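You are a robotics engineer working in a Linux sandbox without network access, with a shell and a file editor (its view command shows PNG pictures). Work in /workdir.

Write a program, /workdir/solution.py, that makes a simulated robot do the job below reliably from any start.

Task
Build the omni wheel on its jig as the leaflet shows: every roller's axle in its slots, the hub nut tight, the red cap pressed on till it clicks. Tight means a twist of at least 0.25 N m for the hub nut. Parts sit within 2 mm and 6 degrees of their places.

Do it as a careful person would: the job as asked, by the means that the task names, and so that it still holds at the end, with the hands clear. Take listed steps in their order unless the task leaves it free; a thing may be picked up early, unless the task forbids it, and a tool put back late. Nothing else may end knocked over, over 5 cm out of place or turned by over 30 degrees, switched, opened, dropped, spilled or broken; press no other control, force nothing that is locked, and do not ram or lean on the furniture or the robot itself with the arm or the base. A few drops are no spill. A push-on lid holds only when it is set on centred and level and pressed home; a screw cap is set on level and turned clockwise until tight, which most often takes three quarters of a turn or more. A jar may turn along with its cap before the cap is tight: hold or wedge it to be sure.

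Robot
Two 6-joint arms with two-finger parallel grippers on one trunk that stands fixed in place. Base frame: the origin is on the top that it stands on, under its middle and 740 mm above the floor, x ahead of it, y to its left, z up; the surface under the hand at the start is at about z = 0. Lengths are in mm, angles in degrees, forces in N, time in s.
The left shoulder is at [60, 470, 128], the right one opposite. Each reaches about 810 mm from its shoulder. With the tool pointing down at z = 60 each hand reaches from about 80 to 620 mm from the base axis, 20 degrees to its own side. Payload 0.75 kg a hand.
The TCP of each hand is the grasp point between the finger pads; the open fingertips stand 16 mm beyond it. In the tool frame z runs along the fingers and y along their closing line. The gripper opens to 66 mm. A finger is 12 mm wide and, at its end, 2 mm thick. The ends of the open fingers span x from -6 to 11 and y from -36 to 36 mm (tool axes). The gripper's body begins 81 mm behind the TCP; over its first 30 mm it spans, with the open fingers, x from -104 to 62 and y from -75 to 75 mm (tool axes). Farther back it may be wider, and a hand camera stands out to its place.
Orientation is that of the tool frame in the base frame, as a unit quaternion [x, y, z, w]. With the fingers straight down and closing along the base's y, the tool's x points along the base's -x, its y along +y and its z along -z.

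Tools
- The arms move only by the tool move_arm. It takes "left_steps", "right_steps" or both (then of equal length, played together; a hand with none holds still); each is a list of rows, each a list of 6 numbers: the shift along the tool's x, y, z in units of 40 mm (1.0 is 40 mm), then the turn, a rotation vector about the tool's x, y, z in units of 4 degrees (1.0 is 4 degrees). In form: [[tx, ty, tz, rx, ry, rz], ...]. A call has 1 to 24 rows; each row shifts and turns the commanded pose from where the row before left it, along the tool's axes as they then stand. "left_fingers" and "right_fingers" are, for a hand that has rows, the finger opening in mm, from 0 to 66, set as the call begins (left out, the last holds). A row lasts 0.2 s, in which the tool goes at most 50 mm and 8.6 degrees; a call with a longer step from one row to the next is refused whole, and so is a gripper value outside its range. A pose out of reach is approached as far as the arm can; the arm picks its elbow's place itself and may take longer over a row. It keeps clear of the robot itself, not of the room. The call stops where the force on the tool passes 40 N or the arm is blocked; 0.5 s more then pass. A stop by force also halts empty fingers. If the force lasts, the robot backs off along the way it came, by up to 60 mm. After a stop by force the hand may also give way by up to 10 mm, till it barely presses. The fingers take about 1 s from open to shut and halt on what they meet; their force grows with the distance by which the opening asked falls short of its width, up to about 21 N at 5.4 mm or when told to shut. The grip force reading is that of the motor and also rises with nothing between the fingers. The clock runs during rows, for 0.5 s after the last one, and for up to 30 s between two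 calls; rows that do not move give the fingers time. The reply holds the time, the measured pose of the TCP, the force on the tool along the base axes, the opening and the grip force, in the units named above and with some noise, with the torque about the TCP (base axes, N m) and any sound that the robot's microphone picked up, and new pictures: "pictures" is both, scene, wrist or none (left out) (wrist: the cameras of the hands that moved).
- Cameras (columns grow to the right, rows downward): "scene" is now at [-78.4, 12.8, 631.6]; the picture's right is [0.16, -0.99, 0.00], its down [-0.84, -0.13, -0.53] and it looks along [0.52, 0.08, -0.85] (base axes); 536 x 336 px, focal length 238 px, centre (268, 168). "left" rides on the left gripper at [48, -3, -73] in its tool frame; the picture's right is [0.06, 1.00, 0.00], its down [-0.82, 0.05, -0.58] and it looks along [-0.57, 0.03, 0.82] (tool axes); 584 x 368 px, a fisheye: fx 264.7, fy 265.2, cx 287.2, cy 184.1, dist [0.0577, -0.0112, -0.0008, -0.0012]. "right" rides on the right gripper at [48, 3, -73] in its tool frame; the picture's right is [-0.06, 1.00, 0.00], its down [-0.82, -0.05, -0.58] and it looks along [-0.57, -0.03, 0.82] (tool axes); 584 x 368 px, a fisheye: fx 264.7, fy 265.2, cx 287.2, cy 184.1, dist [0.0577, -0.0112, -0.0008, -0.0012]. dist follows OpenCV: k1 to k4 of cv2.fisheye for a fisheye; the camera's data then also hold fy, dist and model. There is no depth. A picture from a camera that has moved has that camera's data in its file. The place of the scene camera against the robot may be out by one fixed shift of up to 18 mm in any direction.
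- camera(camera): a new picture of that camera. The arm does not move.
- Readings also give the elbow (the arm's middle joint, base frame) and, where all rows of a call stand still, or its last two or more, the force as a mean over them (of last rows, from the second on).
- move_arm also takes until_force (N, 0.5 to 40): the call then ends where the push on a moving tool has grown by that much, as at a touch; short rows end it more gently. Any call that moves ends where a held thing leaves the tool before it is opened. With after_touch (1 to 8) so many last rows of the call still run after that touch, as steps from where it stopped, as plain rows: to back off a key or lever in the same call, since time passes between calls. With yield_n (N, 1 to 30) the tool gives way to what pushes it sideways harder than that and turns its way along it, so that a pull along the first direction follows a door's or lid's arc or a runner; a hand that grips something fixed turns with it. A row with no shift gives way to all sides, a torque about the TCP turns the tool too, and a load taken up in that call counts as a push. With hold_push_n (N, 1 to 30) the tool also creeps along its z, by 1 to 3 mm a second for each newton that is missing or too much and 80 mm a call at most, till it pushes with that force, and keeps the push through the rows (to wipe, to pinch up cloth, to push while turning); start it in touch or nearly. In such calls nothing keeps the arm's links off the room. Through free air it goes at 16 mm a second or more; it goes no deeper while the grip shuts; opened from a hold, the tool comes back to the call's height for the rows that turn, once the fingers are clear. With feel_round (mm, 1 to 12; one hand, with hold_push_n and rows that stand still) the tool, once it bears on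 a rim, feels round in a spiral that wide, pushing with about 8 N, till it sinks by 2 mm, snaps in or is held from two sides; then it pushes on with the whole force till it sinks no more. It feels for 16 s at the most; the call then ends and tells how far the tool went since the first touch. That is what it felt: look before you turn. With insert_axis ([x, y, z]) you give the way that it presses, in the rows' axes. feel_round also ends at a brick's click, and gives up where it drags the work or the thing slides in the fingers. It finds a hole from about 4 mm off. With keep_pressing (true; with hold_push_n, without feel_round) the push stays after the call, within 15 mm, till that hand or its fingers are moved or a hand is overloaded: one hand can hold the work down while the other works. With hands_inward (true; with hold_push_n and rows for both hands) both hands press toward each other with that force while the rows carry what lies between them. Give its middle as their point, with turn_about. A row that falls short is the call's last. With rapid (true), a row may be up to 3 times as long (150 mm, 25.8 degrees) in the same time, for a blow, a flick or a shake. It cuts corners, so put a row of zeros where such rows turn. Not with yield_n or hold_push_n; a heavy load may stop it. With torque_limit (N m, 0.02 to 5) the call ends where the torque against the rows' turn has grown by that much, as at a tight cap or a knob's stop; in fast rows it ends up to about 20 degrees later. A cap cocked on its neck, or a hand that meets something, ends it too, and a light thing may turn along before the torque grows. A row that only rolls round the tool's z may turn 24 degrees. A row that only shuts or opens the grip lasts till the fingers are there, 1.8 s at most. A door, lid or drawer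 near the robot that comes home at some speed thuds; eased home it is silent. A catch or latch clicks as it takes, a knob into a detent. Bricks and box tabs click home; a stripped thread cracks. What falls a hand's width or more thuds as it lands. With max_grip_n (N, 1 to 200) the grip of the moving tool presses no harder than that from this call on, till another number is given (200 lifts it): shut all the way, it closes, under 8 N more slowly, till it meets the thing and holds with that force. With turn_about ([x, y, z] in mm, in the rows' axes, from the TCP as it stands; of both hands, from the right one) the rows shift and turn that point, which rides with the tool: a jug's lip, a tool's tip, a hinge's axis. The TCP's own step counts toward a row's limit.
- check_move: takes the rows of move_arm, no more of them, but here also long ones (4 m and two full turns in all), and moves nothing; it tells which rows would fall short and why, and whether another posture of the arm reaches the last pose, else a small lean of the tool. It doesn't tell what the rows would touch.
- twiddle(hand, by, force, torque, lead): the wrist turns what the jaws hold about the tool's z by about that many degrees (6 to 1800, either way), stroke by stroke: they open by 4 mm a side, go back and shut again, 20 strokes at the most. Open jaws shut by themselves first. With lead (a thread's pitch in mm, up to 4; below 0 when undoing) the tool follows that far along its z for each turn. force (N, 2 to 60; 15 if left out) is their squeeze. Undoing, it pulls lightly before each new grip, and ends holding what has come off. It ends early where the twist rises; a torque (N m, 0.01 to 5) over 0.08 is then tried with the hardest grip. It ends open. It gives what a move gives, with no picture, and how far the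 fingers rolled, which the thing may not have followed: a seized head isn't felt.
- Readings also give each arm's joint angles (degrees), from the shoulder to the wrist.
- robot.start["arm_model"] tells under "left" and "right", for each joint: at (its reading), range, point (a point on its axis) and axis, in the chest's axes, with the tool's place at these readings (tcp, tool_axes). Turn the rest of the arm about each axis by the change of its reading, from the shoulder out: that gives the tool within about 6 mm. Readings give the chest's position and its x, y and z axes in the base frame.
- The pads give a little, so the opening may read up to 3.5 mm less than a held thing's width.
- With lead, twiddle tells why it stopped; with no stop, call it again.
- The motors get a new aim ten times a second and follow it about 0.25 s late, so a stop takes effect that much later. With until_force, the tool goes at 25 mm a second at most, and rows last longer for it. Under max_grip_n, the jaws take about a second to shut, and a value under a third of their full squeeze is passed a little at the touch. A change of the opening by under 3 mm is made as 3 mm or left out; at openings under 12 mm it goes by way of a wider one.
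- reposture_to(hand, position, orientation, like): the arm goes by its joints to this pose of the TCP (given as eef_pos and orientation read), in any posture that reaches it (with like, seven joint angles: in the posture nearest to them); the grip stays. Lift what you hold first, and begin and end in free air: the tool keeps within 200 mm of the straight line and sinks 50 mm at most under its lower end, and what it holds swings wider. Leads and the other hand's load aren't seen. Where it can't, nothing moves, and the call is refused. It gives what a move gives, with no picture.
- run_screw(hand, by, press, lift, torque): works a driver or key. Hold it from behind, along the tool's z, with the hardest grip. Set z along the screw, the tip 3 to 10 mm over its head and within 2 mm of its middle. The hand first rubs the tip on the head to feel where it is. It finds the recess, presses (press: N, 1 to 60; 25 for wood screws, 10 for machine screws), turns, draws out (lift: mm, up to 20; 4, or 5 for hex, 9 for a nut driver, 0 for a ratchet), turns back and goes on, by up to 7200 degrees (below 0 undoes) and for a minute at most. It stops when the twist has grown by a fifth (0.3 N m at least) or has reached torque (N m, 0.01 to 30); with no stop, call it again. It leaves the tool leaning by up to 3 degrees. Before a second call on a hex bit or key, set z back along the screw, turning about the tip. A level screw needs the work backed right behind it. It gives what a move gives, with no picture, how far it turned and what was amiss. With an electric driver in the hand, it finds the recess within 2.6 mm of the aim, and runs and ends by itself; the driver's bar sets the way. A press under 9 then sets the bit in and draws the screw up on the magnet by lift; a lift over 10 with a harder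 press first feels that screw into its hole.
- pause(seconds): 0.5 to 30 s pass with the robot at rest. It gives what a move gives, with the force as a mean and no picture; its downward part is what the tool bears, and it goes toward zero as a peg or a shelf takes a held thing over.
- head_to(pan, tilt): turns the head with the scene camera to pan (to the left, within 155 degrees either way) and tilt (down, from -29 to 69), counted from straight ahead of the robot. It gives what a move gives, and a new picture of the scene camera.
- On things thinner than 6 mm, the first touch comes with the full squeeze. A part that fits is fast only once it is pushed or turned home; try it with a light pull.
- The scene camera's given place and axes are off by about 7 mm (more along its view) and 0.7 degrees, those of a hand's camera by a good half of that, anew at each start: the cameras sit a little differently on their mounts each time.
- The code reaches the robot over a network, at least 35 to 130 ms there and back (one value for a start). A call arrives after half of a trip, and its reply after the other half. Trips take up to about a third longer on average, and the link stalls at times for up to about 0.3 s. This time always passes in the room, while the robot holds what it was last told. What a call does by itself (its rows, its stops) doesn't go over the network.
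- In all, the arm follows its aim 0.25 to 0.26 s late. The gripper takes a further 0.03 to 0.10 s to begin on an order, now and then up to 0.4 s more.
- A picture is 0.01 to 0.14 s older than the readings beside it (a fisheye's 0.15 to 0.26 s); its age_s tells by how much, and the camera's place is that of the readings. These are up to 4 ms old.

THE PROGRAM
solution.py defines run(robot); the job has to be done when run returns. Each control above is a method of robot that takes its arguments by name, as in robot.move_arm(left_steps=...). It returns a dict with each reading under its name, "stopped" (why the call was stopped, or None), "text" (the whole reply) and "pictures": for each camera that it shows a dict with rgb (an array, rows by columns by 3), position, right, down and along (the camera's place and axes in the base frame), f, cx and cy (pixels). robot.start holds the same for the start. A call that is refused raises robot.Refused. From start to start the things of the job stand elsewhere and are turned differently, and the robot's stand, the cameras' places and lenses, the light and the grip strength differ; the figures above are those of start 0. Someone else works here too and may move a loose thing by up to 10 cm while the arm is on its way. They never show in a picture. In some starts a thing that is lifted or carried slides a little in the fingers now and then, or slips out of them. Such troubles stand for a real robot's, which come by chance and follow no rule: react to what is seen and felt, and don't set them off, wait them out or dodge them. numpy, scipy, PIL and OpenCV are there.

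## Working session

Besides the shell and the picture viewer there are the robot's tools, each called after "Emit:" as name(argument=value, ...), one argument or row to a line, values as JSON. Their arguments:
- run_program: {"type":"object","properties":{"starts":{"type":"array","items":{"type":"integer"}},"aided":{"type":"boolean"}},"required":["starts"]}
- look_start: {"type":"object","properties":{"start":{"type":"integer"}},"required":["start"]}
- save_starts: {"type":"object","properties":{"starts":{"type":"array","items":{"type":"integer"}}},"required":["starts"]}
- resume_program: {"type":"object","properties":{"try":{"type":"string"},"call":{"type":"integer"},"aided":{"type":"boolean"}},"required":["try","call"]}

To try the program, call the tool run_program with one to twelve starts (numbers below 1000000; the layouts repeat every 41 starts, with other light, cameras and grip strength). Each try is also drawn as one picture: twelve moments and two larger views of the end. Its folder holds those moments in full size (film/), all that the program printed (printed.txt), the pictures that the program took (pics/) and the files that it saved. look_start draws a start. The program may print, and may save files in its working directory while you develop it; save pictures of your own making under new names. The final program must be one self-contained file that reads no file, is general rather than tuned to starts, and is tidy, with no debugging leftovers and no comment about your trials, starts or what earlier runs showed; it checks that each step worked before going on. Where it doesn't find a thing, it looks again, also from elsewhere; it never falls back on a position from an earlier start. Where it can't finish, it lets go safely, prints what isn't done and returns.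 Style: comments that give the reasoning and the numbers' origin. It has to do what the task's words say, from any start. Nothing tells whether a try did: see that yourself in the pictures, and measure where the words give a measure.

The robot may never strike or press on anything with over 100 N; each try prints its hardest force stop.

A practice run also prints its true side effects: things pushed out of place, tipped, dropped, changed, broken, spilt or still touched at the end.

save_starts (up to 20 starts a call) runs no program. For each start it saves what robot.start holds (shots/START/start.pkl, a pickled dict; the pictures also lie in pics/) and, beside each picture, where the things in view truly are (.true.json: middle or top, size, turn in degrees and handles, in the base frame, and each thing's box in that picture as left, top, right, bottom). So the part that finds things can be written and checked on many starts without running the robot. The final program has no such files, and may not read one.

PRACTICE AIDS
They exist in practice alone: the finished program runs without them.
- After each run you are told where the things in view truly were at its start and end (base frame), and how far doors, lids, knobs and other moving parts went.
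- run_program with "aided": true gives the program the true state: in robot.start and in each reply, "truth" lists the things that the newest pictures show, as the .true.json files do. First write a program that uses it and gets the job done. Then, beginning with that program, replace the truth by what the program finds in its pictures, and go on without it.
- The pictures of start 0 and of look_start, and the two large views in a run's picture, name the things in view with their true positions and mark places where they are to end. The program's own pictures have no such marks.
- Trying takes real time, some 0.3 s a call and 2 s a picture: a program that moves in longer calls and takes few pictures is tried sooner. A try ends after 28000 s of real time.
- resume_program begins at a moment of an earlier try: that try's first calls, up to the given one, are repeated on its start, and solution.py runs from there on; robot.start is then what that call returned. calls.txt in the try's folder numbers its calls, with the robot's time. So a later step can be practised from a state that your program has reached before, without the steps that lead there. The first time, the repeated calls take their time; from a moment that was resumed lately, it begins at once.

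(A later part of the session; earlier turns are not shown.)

```bash
cd /workdir && cat src/s6_job.py
```

```text
# ---------------------------------------------------------------------------------------------
# The job
# ---------------------------------------------------------------------------------------------

COVER_SEAT = HUB_TOP + MIDDLE_TOP
THREAD_START = 101.8        # the nut slides down the stud this far before its thread takes
NUT_SEAT = COVER_SEAT + 18.5
THREAD_PITCH = 1.5
CAP_SEAT = 106.3

# The heights over its seat from which a part comes straight down, and at which it has to enter
# something: a roller's barrel goes between two arms, then its axle into their slots; the plates
# go over the post, and the cover then over the middle plate's boss; nut and cap go over the stud.
CLEAR = dict(roller=32, middle=78, cover=51, nut=32, cap=27)
GATES = dict(roller=(11.4, 4.5), middle=(45,), cover=(9,), nut=(STUD_TOP - THREAD_START,), cap=(STUD_TOP - CAP_SEAT,))

RELAY = 5.                  # the cost of setting a part down and taking it anew
NEAR_WHEEL = 125.           # closer to its axis, the grown wheel is in the way of a grasp


def stages():
    """The parts' seats in the hub's frame, in the leaflet's order."""
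    def rollers(turn, face):
        return [Thing('roller', pose(*polar(SLOT_RADIUS, a, face - AXLE_DEPTH), rz=a + 90)) for a in turn + FIVE]

    return [('the lower rollers', rollers(36, HUB_TOP)),
            ('the middle plate', [Thing('middle', pose(z=HUB_TOP))]),
            ('the upper rollers', rollers(0, COVER_SEAT)),
            ('the cover plate', [Thing('cover', pose(z=COVER_SEAT))]),
            ('the hub nut', [Thing('nut', pose(z=THREAD_START))]),
            ('the red cap', [Thing('cap', pose(z=CAP_SEAT))])]


class Job:
    def __init__(self, robot):
        self.robot, self.calibration = robot, Calibration()
        self.arms = [Arm(robot, side, self.calibration) for side in SIDES]
        self.table = Table(self.calibration, [arm.shoulder for arm in self.arms])
        self.stages = stages()
        self.busy = None                        # the arm that is not parked
        self.aimed = None                       # the seat that its load is on the way to
        self.surveys = 0
        self.inspected = False                  # whether all rollers were seen in their slots since the last change
        self.tight = False                      # whether the nut has borne its twist
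        self.clicked = False                    # whether the cap has been heard to click

    @property
    def hub(self):
        return self.calibration.hub

    @property
    def loose(self):
        """The kinds of which some are not built in yet."""
        return {seat.kind for _, seats in self.stages for seat in seats if seat not in self.table.built}

    @property
    def near_arm(self):
        return min(self.arms, key=lambda arm: np.hypot(*(arm.shoulder - self.hub[:3, 3])[:2]))

    def room(self, target=None):
        """All that is in a hand's way; a thing that is to be taken shows best where the table is."""
        floor = target.pose[2, 3] - LOOKS[target.kind].rest if target else 0.
        return Room(self.table.obstacles(but=target), floor)

    # ----- moving about -----

    def travel(self, arm, goal, fingers=None):
        if self.busy not in (None, arm):
            self.park(self.busy)
        self.busy = arm
        if arm.lost:
            arm.resync()
        arm.follow(route(arm, self.room(), goal, max(arm.opening, fingers or 0)), fingers=fingers)

    def park(self, arm):
        """Out to the side, where it is clear of the other arm and of the scene camera's view."""
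        self.travel(arm, downward(arm.shoulder[0] + 220, arm.shoulder[1], 260), OPEN)
        self.busy = None

    def over_wheel(self, arm, z, yaw, pitch=0., roll=0.):
        """Hold the empty hand over the wheel; an arm that has far to reach leans it outward."""
        away = (self.hub[:3, 3] - arm.shoulder)[:2]
        bearing, lean = np.degrees(np.arctan2(away[1], away[0])), max(0, np.hypot(*away) - 480) / 5
        T = downward(*self.hub[:2, 3], z, bearing + yaw, pitch, roll) @ pose(x=15)
        for extra in range(0, 30, 3):
            goal = placed(T[:3, 3], rot(polar(-lean - extra, bearing + 90)) @ T[:3, :3])
            if arm.slack(goal) > 2:
                break
        self.travel(arm, goal, OPEN)

    # ----- looking -----

    def look_round(self, arm, sought=None):
        picture = arm.look()
        self.table.spot(picture, self.loose, sought)
        return picture

    def see_wheel(self, arm, picture, reach=8, blockers=(), without=None):
        """Calibrate on the wheel, and give its pose as this picture shows it."""
        wheel = self.table.wheel(without)
        fit = picture.fit(wheel, picture.slide(wheel, self.hub, reach, blockers), (5, 5, 5, 3, 3, 3), blockers=blockers)
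        # With fewer edge points in view, a fit is worth less than the calibration that there is.
        if fit.count > 120 and fit.score > .5 and arm.learn_from(picture, fit, lambda: self.hub):
            return picture.fit(wheel, fit.pose, (1, 1, 1, .5, .5, 1), (1.5, 1, .8), blockers, prior=self.hub).pose
        return None

    def see_load(self, arm, picture):
        """Measure how the part lies in the fingers: it may have slid there."""
        if arm.opening < 8:
            raise Trouble(f'the {arm.load.kind} has left the fingers')
        shape, looks, expected = arm.load.shape, LOOKS[arm.load.kind], arm.tool @ arm.held
        blockers = [(self.table.wheel(), self.hub, -1)]
        doubt = np.where(np.array(looks.doubt) < 1, .01, (2, 2, 2, 3, 3, 3))
        fit = picture.fit(shape, expected, doubt, blockers=blockers)
        if fit.score < .75:
            seeds = [arm.tool @ pose(*FINGERTIP, ry=swing) @ pose(*(0, 0, slip) - FINGERTIP) @ arm.held
                     for swing in (-10, 0, 10) for slip in (0, 4)]
            fit = max([fit] + [picture.fit(shape, picture.slide(shape, T, 16), 2 * doubt, blockers=blockers) for T in seeds],
                      key=lambda fit: fit.score)
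        if fit.score < .45:
            raise Trouble(f'the {arm.load.kind} is not seen in the fingers')
        arm.held = inv(arm.tool) @ fit.pose

    def sight(self, arm):
        """Measure the part in the fingers and the wheel in one picture; gives the wheel's pose."""
        picture = arm.look()
        self.see_load(arm, picture)
        seen = inv(picture.camera) @ arm.tool @ arm.held
        picture.blockers.append((arm.load.shape, arm.tool @ arm.held, 1.5))
        wheel = self.see_wheel(arm, picture)
        arm.held = arm.camera @ seen
        return self.hub if wheel is None else wheel

    def see_scene(self):
        """The scene camera's picture and the hub in it, from other head turns if need be."""
        pan, down = self.robot.start['head pan, tilt']
        for turn in (0, 15, -15):
            reply = self.robot.head_to(pan=pan + turn, tilt=down) if turn else self.robot.camera(camera='scene')
            picture = Picture(reply['pictures']['scene'])
            for fit in find_hub(picture):
                return picture, fit.pose
        raise Trouble('the hub plate is not to be seen')

    def calibrate(self, arm):
        """Four views of the hub, with the wrist turned far between them, tell the joints apart."""
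        pictures, views = [], [(215, 0), (170, 80, 8, 10), (165, -80, 12, -8), (160, 0, 25)]
        for view in views + [(z + 25, yaw + 30) for z, yaw, *_ in views]:
            self.over_wheel(arm, *view)
            picture = arm.look()
            if pictures:
                known = self.see_wheel(arm, picture, 40) is not None
            else:
                fits = [fit for fit in find_hub(picture) if abs(wrap(heading(fit.pose) - heading(self.hub))) < 20]
                known = fits and arm.learn_from(picture, fits[0], lambda: self.hub)
            pictures += [picture] * bool(known)
            if len(pictures) == len(views):
                return pictures
        raise Trouble(f'the {arm.side} hand does not see the hub plate')

    def survey(self, arm):
        """Look over an arm's half of the table; each time from other places."""
        side, n = np.sign(arm.shoulder[1]), self.surveys
        y, yaw = [(260, 0), (130, -25), (380, 20)][n % 3]
        for x, pitch in ((190, 22), (190, 3), (270, 0), (370, -4)):
            self.travel(arm, downward(x, side * y, 275 - 25 * (n // 3 % 2), side * yaw, pitch), OPEN)
            self.look_round(arm)

    def begin(self):
        """Calibrate both arms, and find what stands on the table."""
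        self.calibration.forget()
        self.table.things.clear()
        for arm in self.arms:
            self.park(arm)
            arm.resync()
            if not any(arm.find_fingers() for _ in range(3)):
                raise Trouble(f'the {arm.side} hand does not see its fingers')
        scene, hub = self.see_scene()
        self.calibration.state[30:] = *hub[:2, 3], heading(hub)
        for arm in self.arms:
            pictures = self.calibrate(arm)
            if not self.table.things:           # the hub now shows how far off the scene camera is
                scene.move_to(pose(*self.hub[:3, 3] - hub[:3, 3]) @ scene.camera)
                self.table.merge('leaflet', find_leaflet(scene)[:1], scene)
                self.table.merge('rack', recognise(scene, 'rack', candidates(scene, 'rack', 4)), scene)
            for picture in pictures:
                self.table.spot(picture, self.loose)
            self.survey(arm)
        self.surveys += 1

    # ----- taking and leaving parts -----

    def choose(self, things, seats):
        """The cheapest arm, grip and way to take one of these things, on to one of the seats, if any."""
        best, least, room = None, np.inf, self.room()
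        for arm in self.arms:
            for grip in GRIPS[things[0].kind]:
                onward = easiest(arm, room, seats, grip.held, grip.after, self.hub, RELAY).cost
                for thing in things:
                    # What lies near the wheel comes first, for it gets harder to reach as the wheel grows.
                    cost = (grip.cost + min(onward, RELAY) + 2 * thing.failures + .3 * (arm is not self.busy)
                            - np.interp(apart(thing.pose, self.hub), (NEAR_WHEEL, 200), (6, 0)))
                    if cost < least:
                        way = easiest(arm, self.room(thing), [thing], grip.held, grip.before, bound=least - cost)
                        if cost + way.cost < least:
                            least, best = cost + way.cost, (arm, grip, way)
        return best

    def peek(self, thing):
        """Look at a thing from close by: it, or what hems it in, may not lie quite where it seemed."""
        first = thing.failures % len(VIEWS)     # each time from another slant
        for held in VIEWS[first:] + VIEWS[:first]:
            way, arm = min(((easiest(arm, self.room(), [Thing('cap', pose(*thing.pose[:3, 3]))], held, OPEN), arm)
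                            for arm in self.arms), key=lambda view: view[0].cost)
            if way is not NO_WAY:
                self.travel(arm, way.place.pose @ way.turn @ inv(held), OPEN)
                return self.look_round(arm, thing)

    def drag(self, thing):
        """Roll a roller away from what it lies against, under the fingertips. They come down 4 mm behind
        its top and go on for 24 mm, which takes it half as far."""
        room = self.room(thing)
        side = max((1, -1), key=lambda m: room.gap(thing.shape, raised(thing.pose @ pose(y=9 * m), 5), 15))
        top = pose(y=-4 * side, z=13.5)
        way, arm, grip = min(((easiest(arm, room, [Thing(thing.kind, thing.pose @ top)], grip.held, grip.before), arm, grip)
                              for arm in self.arms for grip in TOUCHES), key=lambda option: option[0].cost)
        back = None if way is NO_WAY else self.reach(arm, grip, Way(way.cost, thing, top @ way.turn))
        if back is not None:
            across = side * thing.pose[:3, 1]
            arm.follow([arm.joints_for(pose(*far * across) @ raised(arm.tool, -depth))
                        for far, depth in [(0, 2), (0, 4)] + [(far, 5) for far in range(0, 25, 2)]], free=False)
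            thing.pose = pose(*12 * across) @ thing.pose
            arm.glide(pose(*32 * back) @ raised(arm.tool, HOVER), 6)
        self.peek(thing)

    def reach(self, arm, grip, way):
        """Bring the open fingers round a thing, and give the direction that they came from; or None
        where a closer look shows that the plan does not hold."""
        thing = way.place

        def grasp():
            return thing.pose @ way.turn @ inv(grip.held)

        back, thing.misses = approach(self.room(thing), grasp(), grip.before)[1], 0
        for far in (60, 18):
            planned = grasp()
            if far == 60:
                self.travel(arm, pose(*far * back) @ raised(planned, HOVER), grip.before)
            else:
                arm.glide(pose(*far * back) @ raised(planned, HOVER), 12)
            self.look_round(arm, thing)
            if thing.misses and far == 18:      # someone may have moved it just now
                self.look_round(arm, thing)
            if (thing not in self.table.things or apart(planned, grasp()) > 3 + far / 2.5
                    or strain(arm, grasp()) + crowding(self.room(thing), grasp(), grip.before) > way.cost + 3):
                return None
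        goal = grasp()
        depth = apply(goal, FINGERTIP)[2]
        arm.glide(arm.swung(goal, HOVER), 5)
        arm.settle(arm.swung(goal, apply(arm.tool, FINGERTIP)[2] - depth), (.9, .9, 3, 1, 1, 1.5))
        if arm.sink(depth) > 2.5:
            raise Trouble(f'the fingers do not get down to the {thing.kind}')
        return back

    def take(self, arm, grip, way):
        """Pick a thing up; gives whether it was where it was thought to be."""
        thing, back = way.place, self.reach(arm, grip, way)
        if back is None:
            return False
        arm.set_fingers(0)
        self.table.things.remove(thing)
        if not grip.width - 5 < arm.opening < grip.width + 3:
            raise Trouble(f'the fingers have not got the {thing.kind}')
        arm.load, arm.grip, arm.held = thing, grip, inv(arm.tool) @ thing.pose @ way.turn
        arm.held[1, 3] = 0                      # the fingers centre it
        self.lift_off(arm)
        arm.glide(pose(*32 * back) @ raised(arm.tool, HOVER), 8)
        self.see_load(arm, arm.look())
        return True

    def lift_off(self, arm):
        """A load that is on the post or the stud has to come straight up, till it is clear of them."""
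        load = arm.tool @ arm.held
        if apart(load, self.hub) < 12 and load[2, 3] < STUD_TOP + 5:
            arm.glide(raised(arm.tool, STUD_TOP + 8 - load[2, 3]), 3)

    def leave(self, arm):
        """Open the fingers and draw them straight up."""
        arm.relax()
        arm.set_fingers(arm.grip.after)
        arm.load = None
        arm.glide(raised(arm.tool, 38), 5)

    def free_spots(self, arm):
< truncated lines 294-332 >
...height):
                return arm.swung(pose(*aside, gate - 1) @ wheel @ seat @ inv(arm.held), height - gate + 1, arm.held[:3, 3])

            if not gate + 2.5 < over_seat() < gate + 6:
                arm.glide(goal(gate + 4.5), 4)
            wheel = self.sight(arm)
            arm.settle(goal(np.clip(over_seat(), gate + 3, gate + 6)), (.5, .5, 2, .6, .6, .8), arm.held[:3, 3])
            arm.sink((wheel @ seat)[2, 3] + gate - 4, arm.held[:3, 3])
            self.calibration.loosen()
            if over_seat() < gate - 2:
                return wheel
        raise Trouble(f'the {arm.load.kind} does not go in')

    def lower(self, arm, goal):
        """Let a part that is guided now straight down, till it is home or sticks."""
        def left():
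            return (arm.tool @ arm.held)[2, 3] - goal[2, 3]

        while left() > 1:
            before = left()
            step = min(before + .5, 8)
            arm.glide(raised(goal, before - step) @ inv(arm.held), 2.5, free=False)
            if before - left() < step / 3:
                break

    def press(self, arm, floor):
        """Push straight down till the cap clicks, or the fingertips are at floor. The soft joints give
        about 1.2 N for each mm that the command goes on; the robot would break off at 40 N. They also
        let the fingers drift outward, which would cock the cap, so the command steers against that."""
        start = apply(arm.tool, FINGERTIP)
        for _ in range(45):
            tip = apply(arm.tool, FINGERTIP)
            if arm.clicked or np.linalg.norm(arm.reply[arm.side + '_force']) > 36 or tip[2] < floor:
                break
            arm.send([arm.inverse(pose(*np.clip(.6 * (start - tip)[:2], -1, 1), -1.5) @ arm.forward(arm.aim))])
        self.clicked = arm.clicked

    def press_on_top(self, arm):
        """Where the cap slid in the grip before it clicked: press on it with both fingertips."""
        arm.clicked = False
        top = self.hub @ pose(z=CAP_SEAT + 15.5)
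        goal = pose(*top[:3, 3], rz=heading(arm.tool @ pose(ry=180))) @ pose(ry=180) @ pose(*-FINGERTIP)
        arm.glide(arm.swung(goal, 6), 5, fingers=5)
        arm.settle(arm.swung(goal, 6), (.7, .7, 2, 1, 1, 30))
        arm.sink(top[2, 3])
        self.press(arm, CAP_SEAT + 9.5)
        arm.relax()
        arm.glide(raised(arm.tool, 25), 5)
        arm.set_fingers(OPEN)

    def build_in(self, arm, way):
        """Put the part in the hand into its seat, and look whether it is there."""
        thing, seat, self.aimed = arm.load, way.place.pose @ way.turn, way.place
        self.travel(arm, raised(self.hub @ seat, CLEAR[thing.kind]) @ inv(arm.held))
        self.sight(arm)
        arm.clicked = self.inspected = False
        for gate in GATES[thing.kind]:
            wheel = self.enter(arm, seat, gate)
        if thing.kind == 'cap':
            self.press(arm, NUT_SEAT + 12.5)    # should the fingers slide on it, they stop over the nut
        else:
            self.lower(arm, wheel @ seat)
        self.leave(arm)
        self.calibration.loosen()
        self.table.built.append(way.place)
        self.aimed = None
        fit = self.measure(arm, [way.place])[0]
        if not seated(fit, way.place):
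            self.inspect(arm, [way.place])

    # ----- checking -----

    def measure(self, arm, seats):
        """Take a picture, and fit the part at each of these seats, in the wheel's frame."""
        picture, seat = arm.look(), seats[0]
        wheel = self.see_wheel(arm, picture, blockers=[(seat.shape, self.hub @ seat.pose, 1.5)], without=seat)
        wheel, fits = self.hub if wheel is None else wheel, []
        for seat in seats:
            blockers = [(self.table.wheel(seat), wheel, .3)]
            doubt = np.where(np.array(LOOKS[seat.kind].doubt) < 1, .01, (2, 2, 3, 3, 4, 4))

            def best(shifts):
                return max((picture.fit(seat.shape, wheel @ seat.pose @ pose(0, *shift), doubt, (3, 2, 1.5, 1, .8), blockers)
                            for shift in shifts), key=lambda fit: fit.score)

            fit = best([(0, 0), (0, 3), (0, 6)])
            if fit.score < .7:                  # a roller may lie beside its slots, another part stick high up
                shifts = ([(y, 6) for y in (-10, -5, 5, 10)] if seat.kind == 'roller'
                          else [(0, z) for z in range(-4, CLEAR[seat.kind] - 20, 4)])
                fit = max(fit, best(shifts), key=lambda fit: fit.score)
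            fit.pose = inv(wheel) @ fit.pose
            fits.append(fit)
        return fits

    def inspect(self, arm, seats):
        """Look at parts from up to four sides. One that no view shows in its seat is loose again."""
        views = {seat: [] for seat in seats}
        for yaw in (70, -70, 0, 150):
            self.over_wheel(arm, seats[0].pose[2, 3] + 110, yaw)
            for seat, fit in zip(list(views), self.measure(arm, list(views))):
                views[seat].append(fit)
                if seated(fit, seat) and fit.score > max(fit.score for fit in views[seat]) - .1:
                    del views[seat]
            if not views:
                return
        for seat, fits in views.items():
            self.table.built.remove(seat)
            fit = max(fits, key=lambda fit: fit.score * (fit.count > 50))
            if fit.score > .7:
                self.table.things.append(Thing(seat.kind, self.hub @ fit.pose))
        raise Trouble(f'a {seats[0].kind} is not in its seat')

    def search_wheel(self, arm, kind):
        """Look for a lost part on top of the wheel."""
        top = max([HUB_TOP] + [part.pose[2, 3] + LOOKS[part.kind].plane for part in self.table.built
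                               if part.kind in ('middle', 'cover')])
        for yaw in (0, 80, -80):
            self.over_wheel(arm, top + 135, yaw)
            picture, blockers = self.look_round(arm), [(self.table.wheel(), self.hub, -1)]
            seeds = [T for base in range(int(top) - 24, int(top) + 25, 12) for T in candidates(picture, kind, 6, blockers, base)]
            fits = [fit for fit in recognise(picture, kind, seeds, blockers)
                    if fit.score > .8 and apart(fit.pose, self.hub) < 75 and all(
                        np.linalg.norm((fit.pose - self.hub @ part.pose)[:3, 3]) > 15
                        for part in self.table.built if part.kind == kind)]
            if self.table.merge(kind, fits[:1], picture):
                return

    # ----- the nut -----

    def tighten(self, seat):
        """Turn the nut down, stroke by stroke with the wrist's roll."""
        arm, tip = self.near_arm, np.array([0, 0, FINGERTIP[2]])

        def grasp():
            x, y, z = (self.hub @ seat.pose)[:3, 3]
            return downward(x, y, z + 3.5 + tip[2], heading(arm.tool @ pose(ry=180)))

        self.over_wheel(arm, seat.pose[2, 3] + 60, 0)
        arm.glide(raised(grasp(), 15), 8, fingers=52)
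        arm.glide(grasp(), 4)
        drag = 0.                               # the wrist's own friction, which shows in the twist
        for _ in range(12):                     # six turns take seven or eight strokes
            drag = max(drag, arm.roll(-160 - arm.q[5]))
            fit = self.measure(arm, [seat])[0]
            if fit.score < .55 or apart(fit.pose, seat.pose) > 2.5:
                arm.glide(raised(arm.tool, 40), 5)
                return self.inspect(arm, [seat])
            seat.pose = pose(z=fit.pose[2, 3])
            arm.settle(grasp(), (.5, .5, 1.2, .6, .6, 30), tip)
            arm.set_fingers(0)
            # The nut's height is sure to about 1 mm; till there it runs freely. From its seat on the
            # twist grows by about 0.05 N m a degree. 0.4 leaves a good margin over the 0.25 asked
            # for; weak fingers slip before that, and then bear the same twist step after step.
            free = (seat.pose[2, 3] - NUT_SEAT - 1) / THREAD_PITCH * 360
            twists, firm = [arm.roll(np.clip(free, 0, 160 - arm.q[5])) - drag], False
            while arm.q[5] < 157 and not firm:
                twists.append(arm.roll(6 if twists[-1] < .12 else 2.5) - drag)
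                firm = twists[-1] > .4 or len(twists) > 8 and min(twists[-8:]) > .27
            arm.set_fingers(52)                 # while it still twists: the wrist's spring would undo the nut
            self.calibration.loosen()
            if firm and seat.pose[2, 3] < NUT_SEAT + 2.5:
                self.tight = True
                arm.glide(raised(arm.tool, 40), 5)
                return
        raise Trouble('the nut does not get tight')

    # ----- the order of things -----

    def fetch(self, things, seats):
        """Take one of the things and build it in, or else lay it where that is easier."""
        choice = self.choose(things, seats)
        if choice is None:
            thing = min(things, key=lambda thing: thing.failures)
            thing.failures += 1
            (self.drag if thing.kind == 'roller' and thing.failures % 2 == 0 else self.peek)(thing)
            raise Trouble(f'no {thing.kind} could be reached')
        arm, grip, way = choice
        way.place.failures += 1                 # till it is shown otherwise
        if self.take(arm, grip, way):
            arm.load.failures -= 1
            way = easiest(arm, self.room(), seats, arm.held, grip.after, self.hub, RELAY + 2)
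            if way is NO_WAY:
                self.set_down(arm)
            else:
                self.build_in(arm, way)

    def search(self, kind):
        """Look for a missing part: over the table, nearer arm first, and on the wheel."""
        for arm in sorted(self.arms, key=lambda arm: arm is not self.busy):
            if not self.table.of(kind):
                self.survey(arm)
        self.surveys += 1
        if not self.table.of(kind):
            self.search_wheel(self.near_arm, kind)
        if not self.table.of(kind):
            raise Trouble(f'no {kind} is to be seen')

    def recover(self):
        """After trouble: get the hand clear, and lay down what it holds."""
        arm, seat, self.aimed, self.inspected = self.busy, self.aimed, None, False
        if arm is None:
            return
        if arm.opening < 8:                     # narrower than any grip
            arm.load = None
        arm.relax()
        if arm.load:
            self.lift_off(arm)
        elif arm.squeezing:
            arm.set_fingers(min(arm.opening + 12, OPEN))
        far = np.clip(170 - arm.tool[2, 3], 20, 60)
        arm.glide(pose(*far * way_out(self.room(), arm.tool, arm.opening)) @ arm.tool, 6)
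        if arm.load:
            arm.load.failures += 1
            with suppress(Trouble):             # one that does not show is set down as it was last seen
                self.see_load(arm, arm.look())
            self.set_down(arm)
        elif seat and apart(arm.tool, self.hub @ seat.pose) < 50:
            self.table.built.append(seat)       # it may well have fallen into its seat
            self.inspect(arm, [seat])
        else:
            self.look_round(arm)

    def step(self):
        """Do the next thing that the wheel needs. Gives False when there is none."""
        built = self.table.built
        done = [all(seat in built for seat in seats) for _, seats in self.stages] + [False]
        now = done.index(False)
        below = self.stages[now - 1][1]
        free = [seat for _, seats in self.stages[now:now + 1] for seat in seats if seat not in built]
        kind = free[0].kind if free else None
        # Parts for later must not lie where the wheel grows, nor anything on the wheel when a plate comes.
        in_the_way = [thing for thing in self.table.of(*self.loose)
                      if apart(thing.pose, self.hub) < NEAR_WHEEL and thing.failures < 4
                      and not thing.kind == kind == 'roller' and (thing.kind != kind or thing.pose[2, 3] > 30)]
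        if not self.surveys:
            self.begin()
        elif in_the_way:
            self.fetch(in_the_way[:1], [])
        elif kind in ('middle', 'cover') and not self.inspected:
            plates = self.table.of(kind) or [Thing(kind, self.hub)]
            self.inspect(min(self.arms, key=lambda arm: np.linalg.norm(arm.shoulder - plates[0].pose[:3, 3])), below)
            self.inspected = True
        elif kind == 'cap' and not self.tight:
            self.tighten(below[0])
        elif kind and self.table.of(kind):
            self.fetch(self.table.of(kind), free)
        elif kind:
            self.search(kind)
        elif not self.clicked:
            self.over_wheel(self.near_arm, CAP_SEAT + 60, 0)
            self.measure(self.near_arm, below)
            self.press_on_top(self.near_arm)
            self.inspect(self.near_arm, below)
            if not self.clicked:
                raise Trouble('the cap does not click')
        else:
            return False
        return True

    def work(self):
        """Step on till the wheel is done. After trouble, tidy up and go on from what is seen."""
        troubled, setbacks, most = False, 0, 0
        for _ in range(120):                    # an untroubled job takes about 20 steps
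            try:
                if troubled:
                    self.recover()
                troubled = False
                if setbacks > 8 or not self.step():
                    break
            except (Trouble, self.robot.Refused) as trouble:
                print(trouble)
                troubled, setbacks = True, setbacks + 1
                if setbacks > 11:
                    break
            if len(self.table.built) > most:
                most, setbacks = len(self.table.built), 0

    def finish(self):
        """Get the hands clear, and tell what is not done."""
        try:
            arm = self.busy
            if arm and arm.load:                # no spot was found for it: down till it rests, wherever that is
                arm.sink(LOOKS[arm.load.kind].rest, arm.held[:3, 3])
                self.leave(arm)
            if arm:
                self.park(arm)
        except (Trouble, self.robot.Refused) as trouble:
            print(trouble)
        undone = [name for name, seats in self.stages if not all(seat in self.table.built for seat in seats)]
        undone += ['tightening the nut'] * (not self.tight) + ['pressing the cap home'] * (not self.clicked)
        print('Not done: ' + ', '.join(undone) if undone else 'The wheel is built.')


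def seated(fit, seat):
    """Whether a fit shows a part in its seat. Where an axle has missed its slot, the roller's end and
    a plate on it are 5.5 mm too high; the fits of seated parts come out 1.3 mm high, give or take 1."""
    x, y, z, rx, ry, rz = twist(inv(seat.pose) @ fit.pose)
    rim = z + seat.shape.radius * np.radians(np.hypot(rx, ry))
    return fit.score > .6 and fit.count > 50 and np.hypot(x, y) < 2.5 and -4 < z and rim < 3.8 and abs(rz) < 5


def run(robot):
    job = Job(robot)
    job.work()
    job.finish()
```

```bash
cd /workdir && sed -n 288,336p src/s6_job.py; cat hook.py; cat h1.py; cat build.sh sm.sh
```

```text
        arm.relax()
        arm.set_fingers(arm.grip.after)
        arm.load = None
        arm.glide(raised(arm.tool, 38), 5)

    def free_spots(self, arm):
        """Places on the table for the part in the hand, which the arm nearer the wheel reaches too."""
        thing = arm.load
        spots = np.array([(x, y, 10.) for x in range(80, 460, 20) for y in range(-360, 361, 20)])
        clear = np.min([shape.distance(apply(inv(T), spots)) for shape, T in self.table.obstacles()], 0)
        clear = np.minimum(clear - thing.shape.radius, np.hypot(*(spots - self.hub[:3, 3])[:, :2].T) - NEAR_WHEEL + 30)
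        cost = 4 * np.maximum(0, 45 - clear) + .1 * np.hypot(*(spots - arm.tool[:3, 3])[:, :2].T)
        for user in (arm, self.near_arm):
            cost += np.maximum(0, abs(np.hypot(*(spots - user.shoulder)[:, :2].T) - 380) - 90)
        turns = range(0, 180, 30) if thing.kind == 'roller' else [0]
        return [Thing(thing.kind, pose(x, y, LOOKS[thing.kind].rest, rz=turn))
                for x, y, _ in spots[np.argsort(np.where(clear > 8, cost, np.inf))[:4]] for turn in turns]

    def set_down(self, arm):
        """Lay the part in the hand on a free spot of the table."""
        thing = arm.load
        # Fingers that reach down to the part's underside may touch the table.
        way = easiest(arm, self.room(), self.free_spots(arm), arm.held, arm.grip.before, pose(z=5))
        if way is NO_WAY:
            raise Trouble(f'there is no room for the {thing.kind}')
        goal = way.place.pose @ way.turn @ inv(arm.held)
        self.travel(arm, raised(goal, 45))
        arm.glide(arm.swung(goal, HOVER), 8)
        arm.sink(apply(goal, FINGERTIP)[2] - 2)         # here the table's height is sure to 2 mm
        self.leave(arm)
        thing.pose = way.place.pose
        self.table.things.append(thing)
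        self.look_round(arm)

    # ----- building parts in -----

    def enter(self, arm, seat, gate):
        """Bring the part in the hand through a gate, so high over its seat (a pose on the wheel)."""
        def over_seat():
            return (arm.tool @ arm.held)[2, 3] - (wheel @ seat)[2, 3]

        wheel = self.hub
        # The measured miss is a few tenths of a mm; later tries feel about by a little more.
        for aside in ((0, 0), (0, 0), (.7, .7), (-.7, -.7), (.7, -.7), (-.7, .7)):
            def goal(height):
                return arm.swung(pose(*aside, gate - 1) @ wheel @ seat @ inv(arm.held), height - gate + 1, arm.held[:3, 3])

            if not gate + 2.5 < over_seat() < gate + 6:
                arm.glide(goal(gate + 4.5), 4)


# ---- development hooks ----
import traceback, functools
OUT = open('out.txt', 'w'); SPY = [None]; NS = [0]
def P(*a): print(f'[{SPY[0].n} {SPY[0].t:.0f}s]', *a, file=OUT, flush=True)
def print(*a, **k): builtins.print(*a, **k) if k else (P('SAY', *a))
def save(pic, *items):
    NS[0] += 1; cv2.imwrite(f'd{NS[0]:03d}.jpg', draw(pic, items), [cv2.IMWRITE_JPEG_QUALITY, 80]); return f'd{NS[0]}'
KN = {'rubber roller': 'roller', 'middle plate': 'middle', 'cover plate': 'cover', 'hub nut': 'nut', 'thread cap': 'cap', 'roller rack': 'rack', 'hub plate': 'hub'}
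def true_near(kind, p):
    L = [t for t in SPY[0].truth if KN.get(t['name']) == kind]
    if not L: return None
    t = min(L, key=lambda t: np.linalg.norm(np.array(t['centre']) - p)); return t['centre'], t['yaw'], t['tilt']
def hook(cls, name, after=None, before=None):
    f = getattr(cls, name)
    @functools.wraps(f)
    def g(*a, **k):
        if before: before(*a, **k)
        r = f(*a, **k)
        if after: after(r, *a, **k)
        return r
    setattr(cls, name, g)
LAST = {}
def _fit(r, pic, shape, *a, **k): LAST.setdefault('fits', []).append((shape, r))
hook(Picture, 'fit', _fit)
def _clear(*a, **k): LAST['fits'] = []; LAST['t'] = time.process_time()
def _wheel(r, job, arm, pic, *a, **k):
    sh, f = LAST['fits'][0]
    P('   wheel', arm.side[0], round(f.score, 2), f.count, 'NONE' if r is None else twist(inv(job.hub) @ r), 'yaw', round(heading(job.hub) % 360, 1), save(pic, (sh, f.pose if r is None else r)) if r is None or SAVE else '')
hook(Job, 'see_wheel', _wheel, _clear)
def _load0(job, arm, pic): _clear(); LAST['held'] = arm.held.copy()
def _load(r, job, arm, pic):
    f = max((f for _, f in LAST['fits']), key=lambda f: f.score); d = twist(inv(LAST['held']) @ arm.held)
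    P('   held', arm.opening, round(f.score, 2), f.count, d, save(pic, (arm.load.shape, f.pose)) if SAVE or f.score < .7 or abs(d).max() > 3 else '')
hook(Job, 'see_load', _load, _load0)
def _choose(r, job, things, seats):
    if r is None: return P('NO CHOICE', [twist(t.pose) for t in things])
    arm, g, way = r; T = way.place.pose @ way.turn @ inv(g.held)
    P('CHOOSE', way.place.kind, arm.side, twist(way.place.pose)[[0, 1, 2, 5]], 'grip', [x is g for x in GRIPS[way.place.kind]].index(True), 'cost', round(way.cost, 2), 'lean', round(180 - tilt(T)), 'of', len(things), 'cpu', round(time.process_time() - LAST['t'], 1))
hook(Job, 'choose', _choose, _clear)
hook(Job, 'take', lambda r, job, arm, g, way: P(' took', r, arm.opening))
hook(Job, 'drag', lambda r, j, t: P(' dragged', twist(t.pose)), lambda j, t: P('SHOVE', twist(t.pose)))
hook(Job, 'peek', None, lambda j, t: P('PEEK', t.kind, twist(t.pose)))
hook(Job, 'tighten', None, lambda *a: P('TIGHTEN')); hook(Job, 'search', None, lambda j, k: P('SEARCH', k)); hook(Job, 'inspect', None, lambda j, a, s: P('INSPECT', s[0].kind, len(s)))
hook(Job, 'set_down', lambda r, job, arm: P(' set down', twist(job.table.things[-1].pose)))
hook(Job, 'build_in', None, lambda job, arm, way: P(' build', twist(way.place.pose)[:3], 'cost', round(way.cost, 2), 'q', arm.joints_for(job.hub @ way.place.pose @ way.turn @ inv(arm.held))))
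def _sink(r, arm, *a, **k): P('   sink left', round(r, 1), arm.reply[arm.side + '_force'])
hook(Arm, 'sink', _sink)
def _settle0(arm, *a, **k): LAST['n'] = SPY[0].n
def _settle(r, arm, goal, allowed, point=FINGERTIP, **k): P('   settle', SPY[0].n - LAST['n'], apply(arm.tool, point) - apply(goal, point), rotvec(arm.tool[:3, :3] @ goal[:3, :3].T))
hook(Arm, 'settle', _settle, _settle0)
hook(Job, 'lower', lambda r, job, arm, goal: P('   lowered', twist(inv(goal) @ arm.tool @ arm.held), arm.reply[arm.side + '_force']))
hook(Job, 'press', lambda r, job, arm, *a: P('   pressed', arm.clicked, arm.reply[arm.side + '_force'], true_near('cap', arm.tool[:3, 3])))
def _look(r, arm): LAST['pic'] = r
hook(Arm, 'look', _look)
def _measure(fits, job, arm, seats):
    for seat, f in zip(seats, fits): P('  SEAT', seat.kind, seated(f, seat), round(f.score, 2), f.count, twist(inv(seat.pose) @ f.pose), true_near(seat.kind, (job.hub @ f.pose)[:3, 3]))
    if SAVE or not all(seated(f, s) for s, f in zip(seats, fits)): P('    ', save(LAST['pic'], *[(s.shape, job.hub @ f.pose, [(job.table.wheel(s), job.hub, .3)]) for s, f in zip(seats, fits)]))
hook(Job, 'measure', _measure)
def _roll(r, arm, angle): LAST.setdefault('tw', []).append(round(r, 2))
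hook(Arm, 'roll', _roll)
def _fingers(r, arm, op):
    if LAST.get('tw') and op > 0: P('   twists', len(LAST['tw']), LAST['tw'][:3], LAST['tw'][-9:], 'q6', round(arm.q[5])); LAST['tw'] = []
hook(Arm, 'set_fingers', _fingers)
def _thing(kind, T): return Thing(kind, T)
Thing.__reduce__ = lambda t: (_thing, (t.kind, t.pose), {k: v for k, v in t.__dict__.items() if k != 'shape'})
def _step(job):
    for a in job.arms: a.reply = {k: v for k, v in a.reply.items() if k != 'pictures'}
    dump(job, f'job{SPY[0].n}.pkl')
hook(Job, 'step', None, _step); hook(Job, 'recover', None, _step)
def _spot0(tab, pic, kinds, *a): LAST['old'] = {id(t): (t, t.pose.copy()) for t in tab.things}
def _spot(r, tab, pic, kinds, *a):
    new = [t for t in tab.things if id(t) not in LAST['old']]; gone = [t for t, _ in LAST['old'].values() if t not in tab.things]
    if new or gone: P('   spot', *[f'+{t.kind}{t.pose[:2, 3].round()}' for t in new], *[f'-{t.kind}{t.pose[:2, 3].round()}' for t in gone], save(pic, *[(t.shape, t.pose) for t in new + gone]) if gone else '')
hook(Table, 'spot', _spot, _spot0)
hook(Job, 'begin', lambda r, job: P('BEGUN', job.calibration.state[30:], sorted(t.kind for t in job.table.things)))
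SAVE = False
RESUME = None
_run = run
def run(robot):
    SPY[0] = Spy(robot)
    try:
        if RESUME:
            job = load(RESUME); job.table.berth = stand_shape([a.shoulder for a in job.arms], True); job.robot = SPY[0]; SPY[0].n = int(RESUME.split('job')[-1][:-4])
            for a in job.arms: a.robot = SPY[0]
            job.work(); job.finish()
        else: _run(SPY[0])
    except Exception: P(traceback.format_exc()); builtins.print(traceback.format_exc()[-600:])
    finally: savelog(); P('END cpu', round(time.process_time()))
exec(open('dev.py').read())
def _thing(kind, T, failures=0): t = Thing(kind, T); t.failures = failures; return t
class U(pickle.Unpickler):
    def find_class(s,m,n):
        return globals()[n] if n in globals() and not m.startswith(('numpy','scipy','builtins')) else super().find_class(m,n)
def job_of(f): return U(open(f,'rb')).load()
def show(job):
    print('hub',twist(job.hub))
    for t in job.table.things: print('  ',t.kind,twist(t.pose),t.failures)
#!/bin/bash
# ./build.sh [extra files]  -> solution.py ; core.py is the same without extras
cd /workdir; cat src/s?_*.py > core.py; cat core.py "$@" > solution.py; python3 -m py_compile solution.py
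#!/bin/bash
# ./sm.sh RUNPREFIX : short summary of each start
for d in runs/$1_start*; do echo "== $d: $(grep -c CHOOSE $d/out.txt) picks, $(grep -c 'set down' $d/out.txt) set downs, $(grep -c 'took False' $d/out.txt) replans, $(grep -c 'SEAT.*False' $d/out.txt) unseated views"; grep -E "SHOVE|SAY|END|Trace|Error|SEARCH|PEEK|pressed|File" $d/out.txt | cut -c1-170; done
```

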